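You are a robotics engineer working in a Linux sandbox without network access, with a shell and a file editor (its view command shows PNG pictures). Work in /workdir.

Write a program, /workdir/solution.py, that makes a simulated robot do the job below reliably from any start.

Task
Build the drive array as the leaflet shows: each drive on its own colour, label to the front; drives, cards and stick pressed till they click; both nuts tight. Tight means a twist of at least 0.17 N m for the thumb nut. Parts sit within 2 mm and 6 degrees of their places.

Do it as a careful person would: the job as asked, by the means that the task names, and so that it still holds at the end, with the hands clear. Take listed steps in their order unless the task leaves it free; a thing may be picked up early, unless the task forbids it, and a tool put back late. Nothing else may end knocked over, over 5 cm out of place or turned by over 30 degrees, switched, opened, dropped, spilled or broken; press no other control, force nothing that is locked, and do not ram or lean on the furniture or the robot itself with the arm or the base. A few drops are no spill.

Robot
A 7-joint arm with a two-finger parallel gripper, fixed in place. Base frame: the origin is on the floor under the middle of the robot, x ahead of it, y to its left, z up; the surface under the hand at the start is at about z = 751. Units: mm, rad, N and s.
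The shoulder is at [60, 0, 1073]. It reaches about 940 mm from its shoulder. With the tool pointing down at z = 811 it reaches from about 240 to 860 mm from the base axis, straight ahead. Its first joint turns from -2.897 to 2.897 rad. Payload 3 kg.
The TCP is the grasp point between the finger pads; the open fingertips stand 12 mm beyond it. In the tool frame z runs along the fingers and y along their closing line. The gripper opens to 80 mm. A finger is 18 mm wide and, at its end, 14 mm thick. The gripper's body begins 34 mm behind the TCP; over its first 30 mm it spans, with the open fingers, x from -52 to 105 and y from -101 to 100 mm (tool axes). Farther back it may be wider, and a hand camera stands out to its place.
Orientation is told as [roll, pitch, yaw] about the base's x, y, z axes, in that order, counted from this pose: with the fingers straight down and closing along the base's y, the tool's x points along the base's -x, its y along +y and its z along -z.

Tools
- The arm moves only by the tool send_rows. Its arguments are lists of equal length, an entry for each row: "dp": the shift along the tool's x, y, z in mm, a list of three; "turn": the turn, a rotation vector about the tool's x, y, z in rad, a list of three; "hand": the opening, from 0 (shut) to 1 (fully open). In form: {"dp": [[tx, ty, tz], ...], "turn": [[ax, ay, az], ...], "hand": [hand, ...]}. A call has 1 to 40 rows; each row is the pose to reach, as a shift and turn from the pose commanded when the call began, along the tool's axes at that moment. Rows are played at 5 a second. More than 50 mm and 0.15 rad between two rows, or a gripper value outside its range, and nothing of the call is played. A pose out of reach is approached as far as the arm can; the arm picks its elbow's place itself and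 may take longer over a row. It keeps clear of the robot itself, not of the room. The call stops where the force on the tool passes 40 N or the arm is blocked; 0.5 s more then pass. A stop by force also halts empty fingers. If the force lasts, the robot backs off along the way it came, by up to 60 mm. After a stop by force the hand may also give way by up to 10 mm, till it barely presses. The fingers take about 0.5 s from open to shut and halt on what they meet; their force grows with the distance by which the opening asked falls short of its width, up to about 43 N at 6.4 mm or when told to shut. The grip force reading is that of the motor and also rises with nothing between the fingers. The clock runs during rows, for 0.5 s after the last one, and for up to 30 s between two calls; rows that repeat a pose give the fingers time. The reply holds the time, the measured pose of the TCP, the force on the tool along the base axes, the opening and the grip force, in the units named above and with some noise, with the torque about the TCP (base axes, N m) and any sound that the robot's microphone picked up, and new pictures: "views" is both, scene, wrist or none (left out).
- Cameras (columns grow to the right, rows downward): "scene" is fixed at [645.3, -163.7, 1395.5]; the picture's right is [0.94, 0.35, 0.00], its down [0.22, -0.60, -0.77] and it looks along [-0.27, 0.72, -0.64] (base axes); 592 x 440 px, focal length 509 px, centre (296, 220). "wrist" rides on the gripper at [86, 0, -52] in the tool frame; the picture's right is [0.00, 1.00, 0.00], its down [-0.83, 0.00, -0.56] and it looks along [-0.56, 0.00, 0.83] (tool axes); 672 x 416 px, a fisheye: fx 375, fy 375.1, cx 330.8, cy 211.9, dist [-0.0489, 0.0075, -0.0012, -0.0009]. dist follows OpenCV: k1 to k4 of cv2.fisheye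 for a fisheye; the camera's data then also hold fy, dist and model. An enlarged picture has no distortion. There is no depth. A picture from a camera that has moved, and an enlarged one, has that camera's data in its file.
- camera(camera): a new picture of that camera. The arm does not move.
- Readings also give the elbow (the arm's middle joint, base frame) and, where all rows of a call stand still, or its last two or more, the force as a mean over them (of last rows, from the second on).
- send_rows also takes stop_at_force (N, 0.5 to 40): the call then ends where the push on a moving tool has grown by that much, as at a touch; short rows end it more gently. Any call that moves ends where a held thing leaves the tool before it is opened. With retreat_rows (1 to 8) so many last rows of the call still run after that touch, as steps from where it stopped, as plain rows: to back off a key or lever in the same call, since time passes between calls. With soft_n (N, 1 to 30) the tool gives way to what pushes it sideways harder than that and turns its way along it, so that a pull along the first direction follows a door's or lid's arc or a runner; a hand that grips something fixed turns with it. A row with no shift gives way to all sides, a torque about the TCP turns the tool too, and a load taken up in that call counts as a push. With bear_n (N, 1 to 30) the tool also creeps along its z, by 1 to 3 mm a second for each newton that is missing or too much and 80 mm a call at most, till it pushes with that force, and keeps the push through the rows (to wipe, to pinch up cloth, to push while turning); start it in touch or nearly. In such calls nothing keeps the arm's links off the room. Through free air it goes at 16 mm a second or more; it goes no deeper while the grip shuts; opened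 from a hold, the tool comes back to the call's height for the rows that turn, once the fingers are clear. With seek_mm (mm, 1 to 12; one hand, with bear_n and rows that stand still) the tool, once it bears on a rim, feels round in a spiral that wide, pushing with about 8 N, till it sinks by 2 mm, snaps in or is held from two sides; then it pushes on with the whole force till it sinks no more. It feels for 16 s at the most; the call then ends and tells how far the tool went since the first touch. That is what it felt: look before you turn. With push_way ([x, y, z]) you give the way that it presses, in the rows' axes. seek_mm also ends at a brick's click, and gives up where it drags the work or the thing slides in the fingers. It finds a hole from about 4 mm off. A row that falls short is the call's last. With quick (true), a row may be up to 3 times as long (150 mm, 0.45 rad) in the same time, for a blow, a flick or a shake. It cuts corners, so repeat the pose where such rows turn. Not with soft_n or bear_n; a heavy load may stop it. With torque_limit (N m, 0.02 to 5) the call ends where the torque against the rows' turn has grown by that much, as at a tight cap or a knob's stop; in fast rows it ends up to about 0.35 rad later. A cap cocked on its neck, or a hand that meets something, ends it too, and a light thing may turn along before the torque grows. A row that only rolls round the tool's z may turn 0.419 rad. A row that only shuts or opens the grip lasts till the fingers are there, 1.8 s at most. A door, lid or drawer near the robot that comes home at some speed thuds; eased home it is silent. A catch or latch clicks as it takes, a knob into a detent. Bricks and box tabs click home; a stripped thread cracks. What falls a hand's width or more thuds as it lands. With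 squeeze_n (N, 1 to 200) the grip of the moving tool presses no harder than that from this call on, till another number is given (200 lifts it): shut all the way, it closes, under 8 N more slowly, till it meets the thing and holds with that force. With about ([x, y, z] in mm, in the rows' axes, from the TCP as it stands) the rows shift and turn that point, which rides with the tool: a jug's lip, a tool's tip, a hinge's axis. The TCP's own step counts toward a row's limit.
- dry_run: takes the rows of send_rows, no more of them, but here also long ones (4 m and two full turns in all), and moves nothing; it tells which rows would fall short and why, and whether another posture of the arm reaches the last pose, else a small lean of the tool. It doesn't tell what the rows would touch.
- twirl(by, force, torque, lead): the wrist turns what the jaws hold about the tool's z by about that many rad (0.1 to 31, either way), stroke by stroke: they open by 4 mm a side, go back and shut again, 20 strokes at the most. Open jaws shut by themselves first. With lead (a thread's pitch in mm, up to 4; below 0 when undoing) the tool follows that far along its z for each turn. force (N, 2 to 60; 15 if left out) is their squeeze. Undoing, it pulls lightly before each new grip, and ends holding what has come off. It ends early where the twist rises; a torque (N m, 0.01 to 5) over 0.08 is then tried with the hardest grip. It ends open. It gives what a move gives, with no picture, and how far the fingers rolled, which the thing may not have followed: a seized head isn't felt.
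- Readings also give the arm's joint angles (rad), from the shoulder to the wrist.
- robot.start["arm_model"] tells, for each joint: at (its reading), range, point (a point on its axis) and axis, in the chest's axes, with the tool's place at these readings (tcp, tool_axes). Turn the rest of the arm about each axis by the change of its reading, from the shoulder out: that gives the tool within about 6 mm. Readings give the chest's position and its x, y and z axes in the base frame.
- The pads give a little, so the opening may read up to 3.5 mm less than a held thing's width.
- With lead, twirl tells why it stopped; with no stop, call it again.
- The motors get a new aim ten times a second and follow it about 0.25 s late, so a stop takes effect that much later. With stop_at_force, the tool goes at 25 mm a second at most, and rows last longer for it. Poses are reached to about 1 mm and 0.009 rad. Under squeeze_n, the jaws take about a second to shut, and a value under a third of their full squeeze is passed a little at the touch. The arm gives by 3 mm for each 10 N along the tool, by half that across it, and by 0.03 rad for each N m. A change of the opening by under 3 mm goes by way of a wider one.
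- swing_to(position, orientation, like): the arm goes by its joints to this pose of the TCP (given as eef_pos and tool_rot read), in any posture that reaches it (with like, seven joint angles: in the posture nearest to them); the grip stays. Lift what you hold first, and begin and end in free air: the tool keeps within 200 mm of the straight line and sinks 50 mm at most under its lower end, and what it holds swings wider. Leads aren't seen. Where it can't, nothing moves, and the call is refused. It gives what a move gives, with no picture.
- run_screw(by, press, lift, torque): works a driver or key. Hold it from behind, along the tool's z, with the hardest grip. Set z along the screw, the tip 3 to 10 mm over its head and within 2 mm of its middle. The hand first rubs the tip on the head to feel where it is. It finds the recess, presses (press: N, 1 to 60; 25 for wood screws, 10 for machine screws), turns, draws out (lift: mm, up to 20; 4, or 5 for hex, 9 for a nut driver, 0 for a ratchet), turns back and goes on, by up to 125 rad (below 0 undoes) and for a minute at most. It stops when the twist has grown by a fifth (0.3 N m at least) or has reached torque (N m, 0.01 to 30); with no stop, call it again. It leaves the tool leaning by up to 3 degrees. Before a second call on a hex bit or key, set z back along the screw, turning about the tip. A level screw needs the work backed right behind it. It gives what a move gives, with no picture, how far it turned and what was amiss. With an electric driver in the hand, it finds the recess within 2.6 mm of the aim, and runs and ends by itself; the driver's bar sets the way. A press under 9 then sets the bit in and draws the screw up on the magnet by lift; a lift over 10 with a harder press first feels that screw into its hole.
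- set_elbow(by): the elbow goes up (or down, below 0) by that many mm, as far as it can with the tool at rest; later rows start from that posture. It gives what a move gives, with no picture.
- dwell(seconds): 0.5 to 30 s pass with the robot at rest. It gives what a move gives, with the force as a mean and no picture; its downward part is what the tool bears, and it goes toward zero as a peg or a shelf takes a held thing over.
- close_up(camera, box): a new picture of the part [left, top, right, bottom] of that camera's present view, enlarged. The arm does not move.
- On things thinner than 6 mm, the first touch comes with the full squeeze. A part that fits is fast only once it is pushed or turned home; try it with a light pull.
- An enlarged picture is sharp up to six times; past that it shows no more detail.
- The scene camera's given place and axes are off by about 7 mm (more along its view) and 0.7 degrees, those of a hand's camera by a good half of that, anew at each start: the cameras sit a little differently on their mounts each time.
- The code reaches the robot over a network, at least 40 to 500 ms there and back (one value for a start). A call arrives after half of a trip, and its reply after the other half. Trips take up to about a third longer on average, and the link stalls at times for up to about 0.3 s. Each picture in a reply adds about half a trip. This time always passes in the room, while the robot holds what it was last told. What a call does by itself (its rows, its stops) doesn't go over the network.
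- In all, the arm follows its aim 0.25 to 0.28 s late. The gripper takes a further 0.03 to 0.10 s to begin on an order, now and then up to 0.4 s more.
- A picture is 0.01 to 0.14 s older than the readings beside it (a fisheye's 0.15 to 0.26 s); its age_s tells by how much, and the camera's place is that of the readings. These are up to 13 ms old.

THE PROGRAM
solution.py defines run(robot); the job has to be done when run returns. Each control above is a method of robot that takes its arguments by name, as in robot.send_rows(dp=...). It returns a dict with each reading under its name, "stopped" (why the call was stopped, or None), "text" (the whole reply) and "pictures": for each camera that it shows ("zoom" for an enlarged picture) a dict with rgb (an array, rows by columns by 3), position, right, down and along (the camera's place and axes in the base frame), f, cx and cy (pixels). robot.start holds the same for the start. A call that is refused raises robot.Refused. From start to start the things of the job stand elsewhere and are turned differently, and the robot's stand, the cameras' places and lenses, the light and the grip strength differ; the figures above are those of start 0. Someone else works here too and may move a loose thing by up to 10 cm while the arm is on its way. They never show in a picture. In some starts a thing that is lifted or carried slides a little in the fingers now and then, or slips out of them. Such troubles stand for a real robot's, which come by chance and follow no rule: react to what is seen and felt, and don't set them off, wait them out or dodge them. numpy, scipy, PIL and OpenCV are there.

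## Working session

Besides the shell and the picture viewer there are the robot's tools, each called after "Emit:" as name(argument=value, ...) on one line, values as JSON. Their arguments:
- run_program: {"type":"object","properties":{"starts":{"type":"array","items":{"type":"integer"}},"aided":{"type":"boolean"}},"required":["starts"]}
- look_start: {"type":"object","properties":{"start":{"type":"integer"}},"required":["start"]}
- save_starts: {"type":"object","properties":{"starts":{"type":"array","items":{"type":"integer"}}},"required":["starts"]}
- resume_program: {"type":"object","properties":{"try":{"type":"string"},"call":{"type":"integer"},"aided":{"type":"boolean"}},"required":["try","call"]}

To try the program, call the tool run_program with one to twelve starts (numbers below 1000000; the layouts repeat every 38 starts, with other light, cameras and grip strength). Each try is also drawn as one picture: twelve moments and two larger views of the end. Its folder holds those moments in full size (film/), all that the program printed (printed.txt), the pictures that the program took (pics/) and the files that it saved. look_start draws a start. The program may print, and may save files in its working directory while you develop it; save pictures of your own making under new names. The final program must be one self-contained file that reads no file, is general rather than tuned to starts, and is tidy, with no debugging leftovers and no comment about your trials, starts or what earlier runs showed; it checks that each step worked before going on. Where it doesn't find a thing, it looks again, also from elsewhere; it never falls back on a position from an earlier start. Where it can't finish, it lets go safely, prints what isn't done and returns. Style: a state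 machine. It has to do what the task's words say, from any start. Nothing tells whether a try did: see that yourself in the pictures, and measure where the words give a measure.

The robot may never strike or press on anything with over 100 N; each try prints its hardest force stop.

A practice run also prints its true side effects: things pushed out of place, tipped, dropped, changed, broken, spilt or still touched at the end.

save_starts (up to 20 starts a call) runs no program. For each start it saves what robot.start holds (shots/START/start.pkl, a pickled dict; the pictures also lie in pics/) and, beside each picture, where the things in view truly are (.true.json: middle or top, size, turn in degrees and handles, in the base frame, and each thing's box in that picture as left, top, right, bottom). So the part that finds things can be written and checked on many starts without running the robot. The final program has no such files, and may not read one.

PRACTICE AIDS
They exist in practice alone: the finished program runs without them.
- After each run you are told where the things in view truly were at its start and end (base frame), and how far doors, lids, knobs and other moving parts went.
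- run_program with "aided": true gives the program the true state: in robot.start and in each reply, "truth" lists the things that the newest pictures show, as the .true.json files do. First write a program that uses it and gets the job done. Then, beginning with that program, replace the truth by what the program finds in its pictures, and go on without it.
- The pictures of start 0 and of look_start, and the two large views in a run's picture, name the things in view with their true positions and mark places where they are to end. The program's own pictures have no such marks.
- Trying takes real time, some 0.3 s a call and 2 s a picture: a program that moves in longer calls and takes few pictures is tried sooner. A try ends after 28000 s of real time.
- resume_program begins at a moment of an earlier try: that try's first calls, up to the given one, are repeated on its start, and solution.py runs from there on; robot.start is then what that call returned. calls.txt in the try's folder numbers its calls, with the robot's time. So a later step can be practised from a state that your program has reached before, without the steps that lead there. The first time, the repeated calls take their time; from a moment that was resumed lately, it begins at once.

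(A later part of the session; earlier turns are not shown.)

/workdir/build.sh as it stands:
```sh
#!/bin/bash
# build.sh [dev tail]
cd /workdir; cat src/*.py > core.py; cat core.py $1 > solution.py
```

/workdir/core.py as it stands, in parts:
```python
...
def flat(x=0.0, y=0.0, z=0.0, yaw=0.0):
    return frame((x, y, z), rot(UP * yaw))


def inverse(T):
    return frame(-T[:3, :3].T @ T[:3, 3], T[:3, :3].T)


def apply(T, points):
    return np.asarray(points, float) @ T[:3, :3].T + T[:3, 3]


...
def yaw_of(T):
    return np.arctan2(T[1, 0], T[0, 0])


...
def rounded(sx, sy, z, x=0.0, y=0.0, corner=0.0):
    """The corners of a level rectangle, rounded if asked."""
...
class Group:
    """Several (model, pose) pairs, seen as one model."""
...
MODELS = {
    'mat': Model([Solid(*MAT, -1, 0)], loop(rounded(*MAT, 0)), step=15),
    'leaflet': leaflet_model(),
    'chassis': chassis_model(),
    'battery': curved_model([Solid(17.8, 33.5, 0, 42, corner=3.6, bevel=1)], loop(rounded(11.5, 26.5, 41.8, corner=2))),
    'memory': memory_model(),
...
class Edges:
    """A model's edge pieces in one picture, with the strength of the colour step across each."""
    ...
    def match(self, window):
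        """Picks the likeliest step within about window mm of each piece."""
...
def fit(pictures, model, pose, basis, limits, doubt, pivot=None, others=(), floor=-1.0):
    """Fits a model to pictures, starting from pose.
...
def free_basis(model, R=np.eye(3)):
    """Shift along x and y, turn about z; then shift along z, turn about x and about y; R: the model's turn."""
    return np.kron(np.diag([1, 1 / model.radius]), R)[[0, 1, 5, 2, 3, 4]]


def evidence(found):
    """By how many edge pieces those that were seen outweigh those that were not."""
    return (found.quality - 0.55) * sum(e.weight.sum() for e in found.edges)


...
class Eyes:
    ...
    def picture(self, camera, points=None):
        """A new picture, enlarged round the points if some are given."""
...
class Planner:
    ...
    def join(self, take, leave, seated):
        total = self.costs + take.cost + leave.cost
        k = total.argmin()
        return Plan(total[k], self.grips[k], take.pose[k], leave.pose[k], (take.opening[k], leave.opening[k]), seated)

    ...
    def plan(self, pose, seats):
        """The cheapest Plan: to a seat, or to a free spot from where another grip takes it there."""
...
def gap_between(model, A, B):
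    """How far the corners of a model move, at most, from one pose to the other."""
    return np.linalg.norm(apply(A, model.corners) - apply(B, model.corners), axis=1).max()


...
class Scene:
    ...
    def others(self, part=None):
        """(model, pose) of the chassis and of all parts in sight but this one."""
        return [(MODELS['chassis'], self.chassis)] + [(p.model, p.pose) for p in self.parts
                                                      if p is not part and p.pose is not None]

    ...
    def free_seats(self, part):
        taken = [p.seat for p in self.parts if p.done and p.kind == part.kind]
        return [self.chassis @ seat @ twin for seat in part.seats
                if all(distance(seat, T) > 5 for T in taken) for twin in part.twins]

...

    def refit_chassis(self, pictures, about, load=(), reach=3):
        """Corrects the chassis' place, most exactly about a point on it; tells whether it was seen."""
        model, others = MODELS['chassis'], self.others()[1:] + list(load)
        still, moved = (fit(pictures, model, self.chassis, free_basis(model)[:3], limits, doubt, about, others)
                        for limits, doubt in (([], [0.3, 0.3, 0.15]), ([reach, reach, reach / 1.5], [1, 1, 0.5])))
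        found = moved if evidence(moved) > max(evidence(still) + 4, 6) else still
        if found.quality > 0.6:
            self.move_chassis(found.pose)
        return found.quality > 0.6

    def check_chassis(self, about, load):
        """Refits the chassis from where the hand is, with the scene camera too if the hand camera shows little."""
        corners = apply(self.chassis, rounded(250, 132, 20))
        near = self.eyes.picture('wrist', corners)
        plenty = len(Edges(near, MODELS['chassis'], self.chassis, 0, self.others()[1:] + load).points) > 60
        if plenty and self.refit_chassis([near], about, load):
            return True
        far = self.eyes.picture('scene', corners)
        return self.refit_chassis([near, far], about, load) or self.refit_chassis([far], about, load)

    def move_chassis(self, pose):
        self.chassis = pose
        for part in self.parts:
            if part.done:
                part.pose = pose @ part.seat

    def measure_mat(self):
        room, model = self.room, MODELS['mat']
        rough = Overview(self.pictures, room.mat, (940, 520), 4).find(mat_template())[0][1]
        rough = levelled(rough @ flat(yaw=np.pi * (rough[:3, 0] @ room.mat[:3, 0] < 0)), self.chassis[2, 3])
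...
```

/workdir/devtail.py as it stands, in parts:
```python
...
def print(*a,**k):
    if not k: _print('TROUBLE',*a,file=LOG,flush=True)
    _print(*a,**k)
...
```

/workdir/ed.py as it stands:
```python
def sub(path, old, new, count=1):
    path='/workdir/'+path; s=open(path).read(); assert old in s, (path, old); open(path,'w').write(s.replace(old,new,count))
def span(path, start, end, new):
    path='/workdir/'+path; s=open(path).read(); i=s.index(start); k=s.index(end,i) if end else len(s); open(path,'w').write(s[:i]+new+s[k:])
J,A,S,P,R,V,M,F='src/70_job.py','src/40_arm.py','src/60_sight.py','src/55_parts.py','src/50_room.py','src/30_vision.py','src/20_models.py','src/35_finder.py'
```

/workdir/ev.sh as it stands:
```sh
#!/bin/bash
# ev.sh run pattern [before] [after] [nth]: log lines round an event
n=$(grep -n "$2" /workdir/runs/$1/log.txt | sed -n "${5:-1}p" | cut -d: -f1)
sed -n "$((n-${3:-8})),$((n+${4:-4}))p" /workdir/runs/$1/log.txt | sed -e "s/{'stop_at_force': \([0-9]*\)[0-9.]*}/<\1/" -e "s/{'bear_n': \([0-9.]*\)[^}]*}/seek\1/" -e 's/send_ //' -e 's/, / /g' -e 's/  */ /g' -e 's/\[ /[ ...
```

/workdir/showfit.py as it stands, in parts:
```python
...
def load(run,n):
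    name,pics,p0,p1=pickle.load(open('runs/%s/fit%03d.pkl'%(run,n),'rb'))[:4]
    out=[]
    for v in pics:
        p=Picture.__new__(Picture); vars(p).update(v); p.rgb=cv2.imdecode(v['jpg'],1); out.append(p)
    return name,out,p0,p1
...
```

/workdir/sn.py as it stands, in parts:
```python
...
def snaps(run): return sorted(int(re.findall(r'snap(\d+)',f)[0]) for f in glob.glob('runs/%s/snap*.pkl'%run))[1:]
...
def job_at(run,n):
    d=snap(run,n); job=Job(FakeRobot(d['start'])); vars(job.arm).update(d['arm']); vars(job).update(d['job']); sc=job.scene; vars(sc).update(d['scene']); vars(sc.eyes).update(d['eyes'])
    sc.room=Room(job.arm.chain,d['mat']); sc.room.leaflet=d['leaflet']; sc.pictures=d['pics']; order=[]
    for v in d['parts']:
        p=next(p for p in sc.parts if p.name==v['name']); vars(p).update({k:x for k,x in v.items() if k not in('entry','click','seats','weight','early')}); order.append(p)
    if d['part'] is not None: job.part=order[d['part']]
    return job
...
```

```bash
cd /workdir && python3 - <<'EOF'
from ed import *
span(S,"    def refit_chassis(self","    def move_chassis",'''    def refit_chassis(self, pictures, about, load=(), reach=3):
        """Corrects the chassis' place, most exactly about a point on it; tells whether it was seen.

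        It is sought with all that is built on it; its own edges then set it right, if enough of them show.
        """
        model, basis = MODELS['chassis'], free_basis(MODELS['chassis'])[:3]
        built = [(p.model, p.seat) for p in self.parts if p.done]
        loose = [(p.model, p.pose) for p in self.parts if not p.done and p.pose is not None] + list(load)
        found = max((fit(pictures, Group([(model, np.eye(4))] + built), self.chassis, basis, limits, [1, 1, 0.5], about, loose)
                     for limits in ([], [reach, reach, reach / 1.5])), key=evidence)
        if found.quality < 0.52:
            return False
        self.move_chassis(found.pose)
        bare = fit(pictures, model, self.chassis, basis, [], [0.3, 0.3, 0.15], about, self.others()[1:] + list(load))
        if evidence(bare) > 15:
            self.move_chassis(bare.pose)
        return True

    def check_chassis(self, about, load):
        """Refits the chassis from where the hand is, with the scene camera too if the hand camera shows little."""
        corners = apply(self.chassis, rounded(250, 132, 20))
        near = self.eyes.picture('wrist', corners)
        plenty = len(Edges(near, MODELS['chassis'], self.chassis, 0, self.others()[1:] + load).points) > 60
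        if plenty and self.refit_chassis([near], about, load):
            return True
        far = self.eyes.picture('scene', corners)
        return self.refit_chassis([near, far], about, load) or self.refit_chassis([far], about, load)

''')
EOF
./build.sh; cat > t36.py <<'EOF'
from sn import *
import sys,re,core
_fit=core.fit; FL=[]
def spy(*a,**k):
    f=_fit(*a,**k); FL.append(f); return f
core.fit=spy
for s in sys.argv[1:]:
    run='033_start'+s; ss=snaps(run); n=0; state=''; seen=False; bad=False
    for l in open('runs/%s/log.txt'%run):
        if 'chassis is not where' in l: break
        m=re.match(r'#(\d+) pic\d+ (\w+)',l)
        if m: n,state=int(m[1]),m[2]; seen=False
        m=re.match(r'\s+fit (\d+)  chassis',l)
        if m and state=='align' and not seen:
            seen=True
            job=job_at(run,max(k for k in ss if k<=n)); sc=job.scene; part=job.part
            name,pics,p0,p1=load(run,int(m[1]))
            load_=[(part.model,pics[0].carrier@job.held)]
            seat=min(sc.free_seats(part),key=lambda T:gap_between(part.model,T,job.plan.end)); about=apply(inverse(sc.chassis),seat[:3,3])
            rng=np.random.default_rng(int(m[1]))
            def go(q):
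                FL.clear(); sc.move_chassis(q); ok=sc.refit_chassis(pics,about,load_); return ok,sc.chassis,max(FL[:2],key=evidence).quality,(evidence(FL[2]) if ok else 0)
            ok,P,q,ev=go(p0); d=apply(inverse(p1)@P,about)-about
            errs=[np.linalg.norm(apply(go(p0@flat(*rng.uniform(-2.2,2.2,2),0,rng.uniform(-.012,.012)))[1],about)-apply(P,about)) for k in range(2)]
            wrong=[go(p0@flat(*w))[2] for w in ((8,0),(0,9),(-7,-7),(24,0),(0,24))]
            print(s,m[1].rjust(3),part.kind[:5].ljust(5),len(pics),'q%.2f ev%3d vs old %4.1f %4.1f %4.1f p%.1f'%(q,ev,d[0],d[1],np.degrees(yaw_of(inverse(p1)@P)),max(errs)),'wrong',' '.join('%d'%(100*w) for w in wrong),flush=True)
EOF
(time python3 t36.py 44 49 > tmp/a.txt & python3 t36.py 52 46 > tmp/b.txt; wait); cat tmp/a.txt tmp/b.txt
```

```text
44   6 batte 1 q0.99 ev 54 vs old  0.0 -0.1  0.0 p0.0 wrong 64 69 62 58 78
44  14 memor 1 q0.97 ev 89 vs old -0.0 -0.0  0.0 p0.0 wrong 67 55 49 49 61
44  22 card  1 q0.92 ev 80 vs old -0.0 -0.0  0.0 p0.0 wrong 61 57 55 57 59
44  31 filte 2 q0.87 ev 59 vs old  0.1  0.0 -0.0 p0.0 wrong 65 65 58 54 64
44  39 stick 1 q0.84 ev 29 vs old  0.1  0.1  0.1 p0.1 wrong 60 50 53 44 46
44  47 fan   1 q0.97 ev 68 vs old -0.1  0.1  0.1 p0.0 wrong 73 64 59 64 72
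44  55 comb  1 q0.68 ev 35 vs old -0.0  0.2 -0.2 p0.0 wrong 50 41 42 50 41
44  63 comb  1 q0.70 ev 30 vs old -0.2 -0.0  0.0 p0.3 wrong 40 42 30 36 50
44  71 sleev 1 q0.80 ev 76 vs old  0.0  0.0 -0.0 p0.0 wrong 48 50 36 37 53
44  79 sleev 1 q0.73 ev 62 vs old -0.0 -0.1 -0.1 p0.1 wrong 42 46 36 37 45
44  87 drive 1 q0.77 ev 27 vs old -0.3 -0.0 -0.2 p0.1 wrong 36 39 27 33 40
44  95 drive 1 q0.63 ev 21 vs old  0.0 -0.0 -0.1 p0.0 wrong 38 41 33 30 35
44 103 drive 2 q0.71 ev 30 vs old -0.0 -0.0 -0.1 p0.0 wrong 40 38 29 33 37
44 112 drive 2 q0.71 ev 26 vs old  0.0  0.0  0.0 p0.0 wrong 39 37 27 38 38
44 120 plate 2 q0.65 ev  5 vs old  0.1  0.1  0.1 p0.3 wrong 41 37 36 33 39
44 128 nut   2 q0.65 ev  9 vs old -0.1  0.2  0.1 p0.0 wrong 36 42 37 29 32
44 137 nut   2 q0.58 ev -4 vs old -0.4 -0.2  0.1 p0.1 wrong 34 36 27 30 25
49   6 memor 1 q0.99 ev 33 vs old  0.0  0.2 -0.0 p0.0 wrong 82 74 46 57 83
49  14 batte 1 q0.96 ev 75 vs old -0.2 -0.2  0.0 p0.4 wrong 73 57 51 53 65
49  22 card  1 q0.87 ev 63 vs old  0.5 -0.3  0.2 p0.2 wrong 60 51 44 54 50
49  30 filte 2 q0.87 ev  8 vs old  0.3 -0.4 -0.2 p0.5 wrong 77 46 45 63 51
49  38 stick 1 q0.77 ev 25 vs old  0.1 -0.3 -0.2 p0.0 wrong 58 50 36 38 49
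49  46 fan   1 q0.94 ev 52 vs old -0.7  0.0 -0.0 p0.0 wrong 72 57 55 63 74
49  54 comb  1 q0.80 ev 88 vs old -0.0  0.0 -0.0 p0.0 wrong 46 52 39 36 54
49  59 comb  1 q0.80 ev 86 vs old -0.0 -0.0 -0.0 p0.0 wrong 47 53 37 36 52
49  67 comb  1 q0.70 ev 20 vs old  0.5  0.1 -0.1 p0.1 wrong 42 39 36 31 42
49  75 sleev 1 q0.73 ev 68 vs old -0.0 -0.0  0.1 p0.0 wrong 40 47 32 31 57
49  83 sleev 1 q0.81 ev 60 vs old  0.1 -0.0 -0.0 p0.0 wrong 40 40 31 30 46
49  91 drive 1 q0.73 ev 46 vs old -0.0  0.1 -0.2 p0.0 wrong 44 44 30 32 43
49 100 drive 1 q0.74 ev 23 vs old -0.0 -0.0 -0.1 p0.0 wrong 35 41 28 28 34
49 108 drive 2 q0.76 ev 23 vs old -0.1 -0.0 -0.1 p0.0 wrong 36 43 29 33 38
49 116 drive 2 q0.75 ev 20 vs old -0.1 -0.0 -0.1 p0.0 wrong 41 40 27 35 38
49 124 plate 2 q0.72 ev 10 vs old -0.2  0.1 -0.2 p0.0 wrong 39 42 32 31 39
49 132 nut   2 q0.64 ev 10 vs old -0.0  0.1 -0.2 p0.0 wrong 34 35 30 29 32
49 141 nut   2 q0.72 ev -4 vs old  0.4 -0.2 -0.1 p0.0 wrong 29 35 29 33 27
52  11 batte 1 q0.98 ev 96 vs old -0.1  0.1 -0.1 p0.0 wrong 66 66 52 56 66
52  19 card  1 q0.83 ev 85 vs old  0.0  0.0 -0.0 p0.1 wrong 63 57 48 54 54
52  27 filte 2 q0.84 ev 10 vs old -0.1  0.1  0.1 p1.6 wrong 57 61 43 46 52
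52  35 stick 1 q0.96 ev 46 vs old -0.2 -0.2 -0.1 p0.2 wrong 78 49 56 55 66
52  43 fan   1 q0.97 ev 57 vs old  0.0 -0.0 -0.0 p0.0 wrong 77 63 62 69 79
52  51 comb  2 q0.85 ev 71 vs old  0.0  0.0 -0.0 p0.0 wrong 50 51 42 44 48
52  59 comb  1 q0.69 ev 31 vs old  0.1 -0.1 -0.1 p0.0 wrong 46 38 29 38 43
52  67 sleev 1 q0.89 ev 76 vs old -0.0  0.1 -0.1 p0.0 wrong 47 57 36 34 59
52  76 sleev 2 q0.83 ev 32 vs old -0.0 -0.0 -0.0 p0.0 wrong 40 41 32 33 46
52  84 drive 1 q0.75 ev 52 vs old -0.0 -0.0 -0.1 p0.0 wrong 46 43 36 37 52
52  92 drive 1 q0.64 ev 17 vs old  0.0 -0.0 -0.0 p0.0 wrong 38 42 35 33 36
52 100 drive 2 q0.71 ev 26 vs old -0.0 -0.0 -0.0 p0.0 wrong 41 38 32 36 37
52 109 drive 2 q0.68 ev 21 vs old  0.1  0.0  0.1 p0.0 wrong 42 38 31 34 38
52 117 plate 2 q0.78 ev  0 vs old  0.1  0.0  0.1 p0.0 wrong 42 43 36 37 37
46   6 memor 1 q0.97 ev 24 vs old  0.0  0.1 -0.0 p0.0 wrong 58 67 60 45 59
46  14 batte 1 q0.99 ev 98 vs old -0.0  0.0 -0.0 p0.0 wrong 67 69 57 53 66
46  22 card  1 q0.95 ev 82 vs old  0.0 -0.1  0.1 p0.1 wrong 69 68 57 57 68
46  35 stick 1 q0.99 ev 67 vs old -0.1 -0.1 -0.1 p0.0 wrong 68 58 54 56 82
46  66 filte 2 q0.83 ev 62 vs old  0.0  0.0  0.0 p0.0 wrong 55 56 51 47 54
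46  74 fan   1 q0.94 ev 53 vs old -0.0  0.1  0.1 p0.0 wrong 77 61 64 70 79
46  87 comb  1 q0.79 ev 42 vs old -0.0 -0.0  0.0 p0.0 wrong 51 54 35 45 47
46  95 comb  1 q0.82 ev 26 vs old -0.0  0.0 -0.0 p0.0 wrong 40 46 35 34 46
46 103 sleev 1 q0.81 ev 67 vs old -0.0  0.0 -0.0 p0.0 wrong 50 51 43 34 56
46 111 sleev 1 q0.83 ev 37 vs old  0.0  0.0  0.0 p0.0 wrong 50 44 32 35 47
46 119 drive 1 q0.81 ev 53 vs old -0.0  0.0 -0.0 p0.0 wrong 43 48 38 35 53
46 127 drive 1 q0.70 ev 25 vs old  0.0 -0.0 -0.0 p0.0 wrong 40 42 36 34 38
46 135 drive 2 q0.71 ev 18 vs old -0.0 -0.1 -0.1 p0.0 wrong 40 47 34 37 40
46 143 drive 2 q0.74 ev 17 vs old -0.1 -0.0 -0.1 p0.0 wrong 42 46 37 37 47
46 151 plate 2 q0.74 ev 15 vs old -0.0 -0.2 -0.1 p0.0 wrong 43 48 36 35 44
46 159 nut   2 q0.67 ev 17 vs old -0.0  0.3 -0.2 p0.1 wrong 39 43 37 36 37
46 169 nut   2 q0.69 ev  8 vs old -0.4 -0.7 -0.5 p0.1 wrong 31 37 32 32 35
real	2m3.006s
user	2m2.689s
sys	0m1.700s
```

```bash
cd /workdir && cat src/35_finder.py
```

```text
# ----------------------------------------------------------------------------- finding things

PALETTE = {
    'mat': (172, 160, 132), 'board': (50, 86, 60), 'purple': (112, 80, 135), 'teal': (55, 100, 98),
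    'crimson': (105, 45, 40), 'white': (215, 207, 183), 'orange': (260, 152, 80), 'black': (72, 71, 69),
    'steel': (150, 146, 139), 'brass': (215, 168, 76), 'red': (205, 75, 66), 'yellow': (235, 195, 62),
    'green': (82, 158, 90), 'blue': (76, 112, 192),
}


def shade(rgb):
    """Two measures of hue and one of brightness, all of which the light merely shifts."""
    r, g, b = np.moveaxis(np.log(np.float32(rgb) + 12), -1, 0)
    return np.stack([r - g, b - g, (r + g + b) / 3], -1)


def likeness(shades, colour):
    """From 0 to 1; a colour may show paler or deeper, and darker or lighter, than it is."""
    aim = shade(PALETTE[colour])
    depth = np.linalg.norm(aim[:2])
    way = aim[:2] / (depth + 1e-3)
    d = shades - aim
    along, across = d[..., :2] @ way, d[..., :2] @ [way[1], -way[0]]
    slack = 0.05 + 0.3 * depth * (colour != 'mat'), 0.05 + 0.12 * depth
    return np.float32(np.exp(-0.5 * ((along / slack[0]) ** 2 + (across / slack[1]) ** 2 + (d[..., 2] / 0.45) ** 2)))


def balance(picture, points):
    """Sets the picture's colour cast from points that mostly lie on the bare mat."""
    pixels = picture.project(points)
    pixels = pixels[picture.inside(pixels) & picture.unhidden(points)]
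    if len(pixels) > 12:
        picture.cast = np.median(shade(sample(picture.rgb, pixels)), axis=0) - shade(PALETTE['mat'])


# lines: middles and spans of level edge pieces; patches: (colour, points, weight); period: of its turn
Template = namedtuple('Template', 'lines patches period')


class Overview:
    """Pictures laid onto level planes above a patch of the table, to find things by template."""
    BINS = 8

    def __init__(self, pictures, place, size, step):
        self.pictures, self.place, self.step = pictures, place, step
        x, y = np.meshgrid(*[np.arange(-s / 2, s / 2, step) for s in size])
        self.grid = np.stack([x, y, 0 * x], -1)
        self.maps = {}

    def views(self, z):
        points = apply(self.place, self.grid + UP * z)
        for picture in self.pictures:
            pixels = np.float32(picture.project(points))
            yield picture, pixels, picture.inside(pixels) & (sample(picture.past_robot, pixels) > 0)

    def edge_maps(self, z):
        """For each direction, how clearly the pictures agree on an edge along it."""
        if z not in self.maps:
            total, count = 0, 0.5
            for picture, pixels, seen in self.views(z):
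                tone = cv2.GaussianBlur(sample(picture.tone, pixels), (0, 0), 0.6)
                gx, gy = (cv2.Sobel(tone, cv2.CV_32F, *d) / 4 for d in ((1, 0), (0, 1)))
                xx, yy, xy = (cv2.blur(v.sum(-1), (3, 3)) for v in (gx * gx, gy * gy, gx * gy))
                size = np.sqrt(xx + yy)
                gain = seen / ((size + 0.6) * (size + 0.05))
                total = total + np.array([np.maximum(((yy - xx) * np.cos(a) - 2 * xy * np.sin(a)) * gain, 0)
                                          for a in np.arange(self.BINS) * 2 * np.pi / self.BINS], np.float32)
                count = count + seen
            self.maps[z] = np.float32(total / count)
        return self.maps[z]

    def colour_map(self, z, colour):
        if (z, colour) not in self.maps:
            total, count = 0, 0.5
            for picture, pixels, seen in self.views(z):
                total = total + seen * likeness(shade(sample(picture.rgb, pixels)) - picture.cast, colour)
                count = count + seen
            self.maps[z, colour] = np.float32(total / count)
        return self.maps[z, colour]

    def summed(self, layers, points, yaw):
        """For each place, the mean of the layers at the points turned by yaw."""
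        h, w = self.grid.shape[:2]
        total = np.zeros((h, w), np.float32)
        for layer, (x, y) in zip(layers, np.rint(apply(flat(yaw=yaw), points)[:, :2] / self.step).astype(int)):
            if abs(x) < w and abs(y) < h:
                total[max(0, -y):h - max(0, y), max(0, -x):w - max(0, x)] += \
                    layer[max(0, y):h - max(0, -y), max(0, x):w - max(0, -x)]
        return total / len(points)

    def find(self, template, count=1, apart=20.0, allowed=True):
        """The best matches as (score, pose), the best first."""
        points, spans = template.lines
        heights = [4 * int(round(z / 4)) for z in points[:, 2]]
        slants = np.arctan2(spans[:, 1], spans[:, 0])
        radius = np.linalg.norm(points[:, :2], axis=1).max()
        best = turn = np.zeros(self.grid.shape[:2], np.float32)
        for yaw in spaced(0, template.period, 1.6 * self.step / radius)[:-1]:
            bins = np.rint((slants + yaw) / np.pi * self.BINS).astype(int) % self.BINS
            lines = self.summed([self.edge_maps(z)[k] for z, k in zip(heights, bins)], points, yaw)
            colours = sum(weight * self.summed([self.colour_map(p[0, 2], colour)] * len(p), p, yaw)
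                          for colour, p, weight in template.patches)
            score = lines * (0.1 + np.maximum(colours, 0))
            best, turn = np.maximum(best, score), np.where(score > best, np.float32(yaw), turn)
        best, found = best * allowed, []
        for _ in range(count):
            k = np.unravel_index(best.argmax(), best.shape)
            found.append((float(best[k]), self.place @ flat(*self.grid[k][:2], 0, turn[k])))
            best[np.linalg.norm(self.grid - self.grid[k], axis=-1) < apart] = 0
        return found


def ring(figure, step):
    return cut(figure, np.roll(figure, -1, 0), step)[:2]


def spread(pieces, count):
    """So many of the edge pieces, evenly spread along their length."""
    length = np.cumsum(np.linalg.norm(pieces[1], axis=1))
    pick = np.searchsorted(length, (np.arange(count) + 0.5) / count * length[-1])
    return pieces[0][pick], pieces[1][pick]


def lattice(xs, ys, z):
    return np.array([(x, y, z) for x in xs for y in ys], float)


def chassis_template():
    patches = [('board', lattice(range(-110, 111, 44), (-55, 55), BOARD), 0.6)]
    patches += [(colour, lattice((-18, 0, 18), (y - 3.5, y + 3.5), 20), 0.15) for colour, y in BAYS.items()]
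    return Template(ring(rounded(248, 130, BOARD), 20), patches, 2 * np.pi)


def mat_template():
    inner, outer = (ring(rounded(*MAT + 2 * d, 0), 70)[0] for d in (-25, 25))
    return Template(ring(rounded(*MAT, 0), 50), [('mat', inner, 1.0), ('mat', outer, -0.6)], np.pi)


def part_template(model, colours, rest=np.eye(4), period=2 * np.pi):
    """What a part shows from above as it rests; colours: one for each of its solids, or None."""
    points, spans = model.seen_edges(apply(inverse(rest), UP * 500))
    points, spans = apply(rest, points), spans @ rest[:3, :3].T
    level = np.abs(spans[:, 2]) < 0.3 * np.linalg.norm(spans, axis=1)
    patches = []
    for solid, colour in zip(model.solids, colours):
        if colour:
            corners = apply(rest, solid.vertices())
            low, high = corners.min(0), corners.max(0)
            z = 4 * int((high[2] - min(4.0, (high[2] - low[2]) / 2)) / 4 + 0.5)
            (x, y), size = (low + high)[:2] / 2, (high - low)[:2]
            for extent, weight in ((np.maximum(size - 4, 0.5), 1.0), (size + 12, -0.6)):
                figure = rounded(*extent, z, x, y, extent.min() / (2 if size.max() < 1.1 * size.min() < 30 else 8))
                patches.append((colour, spread(ring(figure, 1), 10)[0], weight / sum(map(bool, colours))))
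    return Template(spread((points[level], spans[level]), 40), patches, period)
```

```bash
cd /workdir && ./ev.sh 033_start44 "it is not at its seat" 12 1; ./ev.sh 033_start49 "it is not at its seat" 14 1; ./ev.sh 033_start46 "has not come tight" 22 14
```

```text
 fit 149 chassis q0.85 [13] d [-2.9 0. 0.] r[0. 0. 0.6] s0.35
#804 insert (1979s)
 #805 2 <5 F [-0.3 0.5 -0.1] o 23.0 rel [0.6 0.1 25.7] r[-0. -0. -0.1] 
 #806 2 <5 F [0.3 0.6 -1.0] o 23.0 rel [-0.7 -0.1 20.8] r[-0.1 -0. -0.1] 
 #807 2 <5 F [-0.2 -0.8 -0.7] o 23.0 rel [1. 0.2 16.6] r[-0. -0. -0.1] 
 #808 10 <6 F [-0.2 -0.2 0.6] o 23.0 rel [0.5 -0.5 13.1] r[-0. -0. -0.1] STOP
 #809 3 seek6.0 F [-1.03 -0.01 4.09] o 23.0 rel [-1.4 0.6 4.2] r[-0.4 -0.1 0.] went: [-1.3 -2.0 -9.0] | stopped in row 3: it sank and bears again or i
#809 release (1989s)
 HELD #810 release thumb nut [-1.8 1.9 -3.3 25. -17.4]
 TRUTH #811 release thumb nut [508. 44. 832.] 53.0 27
#811 check (1994s)
 fit 150 seated nut q0.16 [58 62] d [0.1 0.2 12.7] r[0.9 0.4 -0.] 6 10 14 13 16 s0.31
TROUBLE second thumb nut: it is not at its seat
#815 search (1997s)
#837 align (2039s)
 fit 164 chassis q0.56 [21 21] d [0. -0.1 -0.] r[-0. 0. 0.] s0.29
 fit 165 chassis q0.68 [21 21] d [2.5 0.3 0.] r[-0. -0. -0.3] s0.21
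 fit 166 chassis q0.65 [21] d [0. -0.1 -0.] r[0. -0. 0.] s0.29
 fit 167 chassis q0.84 [23] d [2.7 0.2 0.] r[0. -0. -0.2] s0.37
#842 insert (2045s)
 #843 2 <5 F [0.2 0.2 -0.2] o 22.6 rel [-1. -0.1 27.2] r[-0. 0. -0.2] 
 #844 2 <5 F [0.3 0.0 -0.3] o 22.6 rel [0.6 -0.2 20.5] r[-0. 0. -0.2] 
 #845 1 <5 F [0.1 0.6 -0.5] o 22.6 rel [-0.8 -0.6 17.1] r[-0. 0. -0.2] 
 #846 11 <6 F [1.3 -0.1 1.4] o 22.6 rel [-0.8 -0.3 12.2] r[-0. 0. -0.2] STOP
 #847 3 seek6.0 F [-1.23 0.08 4.25] o 22.6 rel [-2.4 -0.1 5.1] r[-0.1 0. -0.2] went: [-0.5 -1.7 -7.3] | stopped in row 3: it sank and bears again or i
#847 release (2057s)
#849 check (2059s)
 fit 168 seated nut q0.33 [58 58] d [-0.1 0.1 4.7] r[1.2 -1.8 0.] 30 26 32 31 30 27 s0.34
TROUBLE second thumb nut: it is not at its seat
#853 search (2062s)
#914 tighten (2014s)
 #915 swing 0 F [-0.7 -0.4 0.6] o 79.7 tcp [0.8 0.4 69.6] 
 #916 3 F [0.09 -0.04 -0.12] o 34.4 tcp [0.8 0.4 69.7] 
 #917 5 <5 F [-0.4 -0.4 0.3] o 34.4 tcp [0.1 -1.2 49.] 
 #918 2 <5 F [-0.1 0.4 -1.4] o 34.4 tcp [0.9 1. 40.9] 
 #919 3 <5 F [0.1 0.3 0.5] o 34.4 tcp [-0.8 -0.3 30.5] 
 #920 2 <5 F [0.4 -0.1 -0.1] o 34.4 tcp [0.1 0.6 24.7] 
 #921 twirl 0 {'by': 12.57 'force': 25 'torque': 0.25 'lead': 1.0} F [-0.15 0.23 0.25] o 37.2 tcp [0. -0.1 23.] q[1.1 0.4 -0.2 2. 0.1 0.8 1.3] fingers
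 #922 1 <5 F [0.7 0.0 -0.4] o 37.2 tcp [-0.1 -0.1 28.] 
 #923 1 <5 F [0.0 0.5 0.7] o 37.2 tcp [-0.1 -0.2 22.5] 
 TRUTH #924 tighten thumb nut [442. 464. 899.] -155.0 0
 #924 twirl 0 {'by': 12.57 'force': 25 'torque': 0.25 'lead': 1.0} F [-0.14 0.18 0.08] o 37.6 tcp [0.4 -0.2 21.4] q[1.1 0.4 -0.2 2. 0.1 0.8 1.4] finge
 #925 1 <5 F [0.5 -0.2 -1.0] o 37.6 tcp [0.6 0.3 26.2] 
 #926 2 <5 F [-0.1 0.6 0.1] o 37.6 tcp [0.4 -1.3 21.3] 
 #927 twirl 0 {'by': 12.57 'force': 25 'torque': 0.25 'lead': 1.0} F [-0.17 0.06 0.09] o 37.6 tcp [0.2 -0.4 19.5] q[1.1 0.4 -0.2 2. 0.1 0.8 1.4] finge
 #928 1 <5 F [0.7 0.0 0.0] o 37.6 tcp [0.3 -0.4 24.6] 
 #929 1 <5 F [1.1 -0.7 0.2] o 37.6 tcp [0.5 -0.5 19.8] 
 TRUTH #930 tighten thumb nut [442. 464. 897.] 179.0 0
 #930 twirl 0 {'by': 12.57 'force': 25 'torque': 0.25 'lead': 1.0} F [0.07 0.0 -0.17] o 37.5 tcp [-0.7 -0.8 21.4] q[1. 0.4 -0.2 2. 0.1 0.8 1.4] finger
 #931 2 <5 F [0.0 -0.3 -0.1] o 37.5 tcp [-0.3 0.5 26.6] 
 #932 1 <5 F [0.2 0.0 -0.4] o 37.5 tcp [-0.1 0.4 21.7] 
 #933 twirl 0 {'by': 12.57 'force': 25 'torque': 0.25 'lead': 1.0} F [-0.38 -0.16 0.15] o 37.5 tcp [-0.3 0.5 21.7] q[1. 0.4 -0.1 2. 0.1 0.8 1.4] finge
TROUBLE first thumb nut: it has not come tight
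#933 check (2228s)
 fit 162 seated nut q0.80 [58 60] d [-0.3 -0.1 -0.5] r[-1. -1.5 -0.] 79 32 36 37 35 19 s0.13
#937 tighten (2231s)
 #938 swing 0 F [0.0 -0.3 -0.7] o 80.0 tcp [0.7 0.2 63.6] 
 #939 3 F [-0.18 -0.22 -0.11] o 33.6 tcp [0.8 0.2 63.7] 
 #940 5 <5 F [-0.5 1.1 -0.9] o 33.6 tcp [0.4 -0.4 42.8] 
 #941 2 <5 F [0.9 -0.4 -0.3] o 33.6 tcp [0.2 -0.7 34.5] 
 #942 2 <5 F [0.6 -1.2 -0.2] o 33.6 tcp [-0.7 -0.7 24.2] 
 #943 2 <5 F [1.0 0.0 -0.1] o 33.6 tcp [0.7 0.3 18.9] 
 TRUTH #944 tighten thumb nut [442. 463. 897.] 174.0 0
 #944 twirl 0 {'by': 12.57 'force': 25 'torque': 0.25 'lead': 1.0} F [-0.09 -0.03 -0.06] o 36.9 tcp [-1. 0.1 21.8] q[0.9 0.4 -0. 2. 0. 0.8 0.3] finger
 #945 3 F [0.0 -0.07 0.14] o 35.7 tcp [-1. 0.1 21.8] 
#945 check (2269s)
 fit 163 seated nut q0.77 [56 47] d [-0.2 0.1 -0.7] r[-1. -1.6 0.] 77 37 30 36 s0.16
```

```bash
cd /workdir && grep -h "twirl" runs/033_start46/log.txt runs/033_start42/log.txt | sed -e "s/{'by[^}]*}//; s/F \[[^]]*\]//; s/q\[[^]]*\]//" | cut -c1-330 | head -30; grep -h "rel .*went\|rel .*STOP" runs/033_start{38,39,43,46,50}/log.txt | grep "o 2[23]\." | sed -e "s/{[^}]*}//; s/Q \[[^]]*\]//" | cut -c1-150
```

```text
    #921 twirl 0  t1846  Q [-0.03, 0.03, 0.01] o 37.2 tcp [ 0.  -0.1 23. ]  fingers rolled: 12.566 | strokes: 5
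    #924 twirl 0  t1899  Q [-0.02, 0.02, 0.01] o 37.6 tcp [ 0.4 -0.2 21.4]  fingers rolled: 12.566 | strokes: 5
    #927 twirl 0  t1951  Q [0.01, -0.01, 0.02] o 37.6 tcp [ 0.2 -0.4 19.5]  fingers rolled: 12.566 | strokes: 5
    #930 twirl 0  t2012  Q [0.0, -0.02, -0.01] o 37.5 tcp [-0.7 -0.8 21.4]  fingers rolled: 12.566 | strokes: 5
    #933 twirl 0  t2065  Q [0.01, -0.04, -0.01] o 37.5 tcp [-0.3  0.5 21.7]  fingers rolled: 12.566 | strokes: 5
    #944 twirl 0  t2134  Q [0.01, 0.01, -0.02] o 36.9 tcp [-1.   0.1 21.8]  fingers rolled: 9.442 | strokes: 6 | stopped: the twist at the wrist rose to the torque asked for
    #997 twirl 0  t2259  Q [0.01, -0.01, 0.0] o 37.5 tcp [ 1.7  2.3 22.8]  fingers rolled: 12.566 | strokes: 5
    #1000 twirl 0  t2312  Q [0.0, 0.02, -0.02] o 37.0 tcp [ 1.5  2.2 21.6]  fingers rolled: 12.566 | strokes: 5
    #1003 twirl 0  t2364  Q [0.03, 0.0, 0.01] o 35.7 tcp [ 0.9  1.9 20.8]  fingers rolled: 12.566 | strokes: 5
    #1006 twirl 0  t2425  Q [0.0, 0.02, 0.0] o 35.8 tcp [ 1.2  1.8 21.2]  fingers rolled: 5.952 | strokes: 7 | stopped: the twist at the wrist rose to the torque asked for
    #1018 twirl 0  t2512  Q [-0.02, -0.01, 0.0] o 36.8  fingers rolled: 9.25 | strokes: 9
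    #1021 twirl 0  t2579  Q [-0.01, -0.02, -0.02] o 36.1  fingers rolled: 12.566 | strokes: 8
    #1024 twirl 0  t2644  Q [0.01, 0.04, -0.01] o 36.7  fingers rolled: 12.566 | strokes: 6
    #1027 twirl 0  t2672  Q [0.0, 0.01, 0.0] o 36.6  fingers rolled: 2.461 | strokes: 3 | stopped: the twist at the wrist rose to the torque asked for
    #1209 twirl 0  t2676  Q [0.02, 0.03, 0.0] o 37.3 tcp [ 0.5 -0.1 24.8]  fingers rolled: 12.566 | strokes: 5
    #1212 twirl 0  t2728  Q [0.01, 0.02, 0.02] o 36.6 tcp [-1.2  0.4 23.5]  fingers rolled: 12.566 | strokes: 5
    #1215 twirl 0  t2779  Q [-0.03, -0.05, 0.04] o 35.8 tcp [-0.3  0.4 23.2]  fingers rolled: 12.566 | strokes: 5
    #1218 twirl 0  t2843  Q [0.03, 0.04, -0.01] o 35.8 tcp [ 0.3  0.1 22.7]  fingers rolled: 10.158 | strokes: 7
    #1221 twirl 0  t2902  Q [0.01, 0.02, 0.0] o 35.8 tcp [-1.   0.9 20.3]  fingers rolled: 12.566 | strokes: 8
    #1234 twirl 0  t2983  Q [-0.02, -0.04, 0.01] o 37.2 tcp [-0.1  1.2 20.6]  fingers rolled: 12.566 | strokes: 7
    #1237 twirl 0  t3040  Q [-0.03, 0.04, -0.01] o 37.2 tcp [-1.   1.3 21.9]  fingers rolled: 12.566 | strokes: 5
    #1240 twirl 0  t3079  Q [-0.03, 0.01, 0.03] o 37.0 tcp [-1.1  0.8 21.4]  fingers rolled: 1.99 | strokes: 4 | stopped: the twist at the wrist rose to the torque asked for
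    #1292 twirl 0  t3211  Q [-0.02, -0.02, -0.02] o 37.6 tcp [ 0.5 -0.3 23.3]  fingers rolled: 12.566 | strokes: 5
    #1295 twirl 0  t3262  Q [0.01, 0.0, 0.01] o 37.3 tcp [ 1.   0.3 22.8]  fingers rolled: 12.566 | strokes: 5
    #1298 twirl 0  t3313  Q [0.01, -0.01, 0.02] o 37.3 tcp [ 1.   0.2 21. ]  fingers rolled: 12.566 | strokes: 5
    #1301 twirl 0  t3337  Q [0.0, 0.01, 0.01] o 36.7 tcp [ 0.5  0.3 21.2]  fingers rolled: 0.541 | strokes: 2 | stopped: the twist at the wrist rose to the torque asked for
    #1315 twirl 0  t3406  Q [0.02, -0.02, 0.0] o 37.1  fingers rolled: 12.566 | strokes: 5
    #1318 twirl 0  t3461  Q [-0.03, -0.01, -0.03] o 36.8  fingers rolled: 12.566 | strokes: 5
    #1321 twirl 0  t3515  Q [0.04, 0.0, -0.01] o 35.9  fingers rolled: 12.566 | strokes: 5
    #1324 twirl 0  t3567  Q [0.03, -0.03, 0.01] o 36.8  fingers rolled: 12.566 | strokes: 5
    #854 send_ 11  t1786 F [-0.8, 2.5, 0.5]  o 23.8 rel [-0.1  1.2  6.3] r[ 0.2 -0.3  0.3] STOP
    #777 send_ 8  t1611 F [-0.8, -0.2, -0.1]  o 23.0 rel [-0.8 -0.8 13.2] r[0.1 0.2 0.1] STOP
    #778 send_ 3  t1614 F [-1.56, 0.33, 3.99]  o 23.0 rel [-0.1  0.6  5.8] r[0.1 0.1 0.1] the tool went since the first touch: [-0.5, 1.3, -7.2] | sto
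    #872 send_ 9  t1828 F [-0.2, 0.2, 0.5]  o 22.7 rel [ 0.6 -0.5 13.1] r[ 0.2 -0.2 -0. ] STOP
    #873 send_ 3  t1832 F [-0.11, -0.38, 4.24]  o 22.7 rel [-0.3  1.7  5.9] r[ 0.2 -0.2 -0. ] the tool went since the first touch: [1.0, -2.2, -7.3] |
    #983 send_ 10  t2197 F [-0.4, -0.9, 0.1]  o 23.1 rel [-0.   0.6 13.3] r[-0.2  0.3 -0.2] STOP
    #984 send_ 3  t2201 F [-0.25, -0.51, 4.35]  o 23.1 rel [1.7 2.1 6.1] r[ 0.1  0.1 -0.6] the tool went since the first touch: [2.2, -0.2, -7.3] | st
    #713 send_ 10  t1555 F [0.0, 1.8, -0.6]  o 22.9 rel [-0.  -0.3  6.3] r[-0.1 -0.1  0.1] STOP
```

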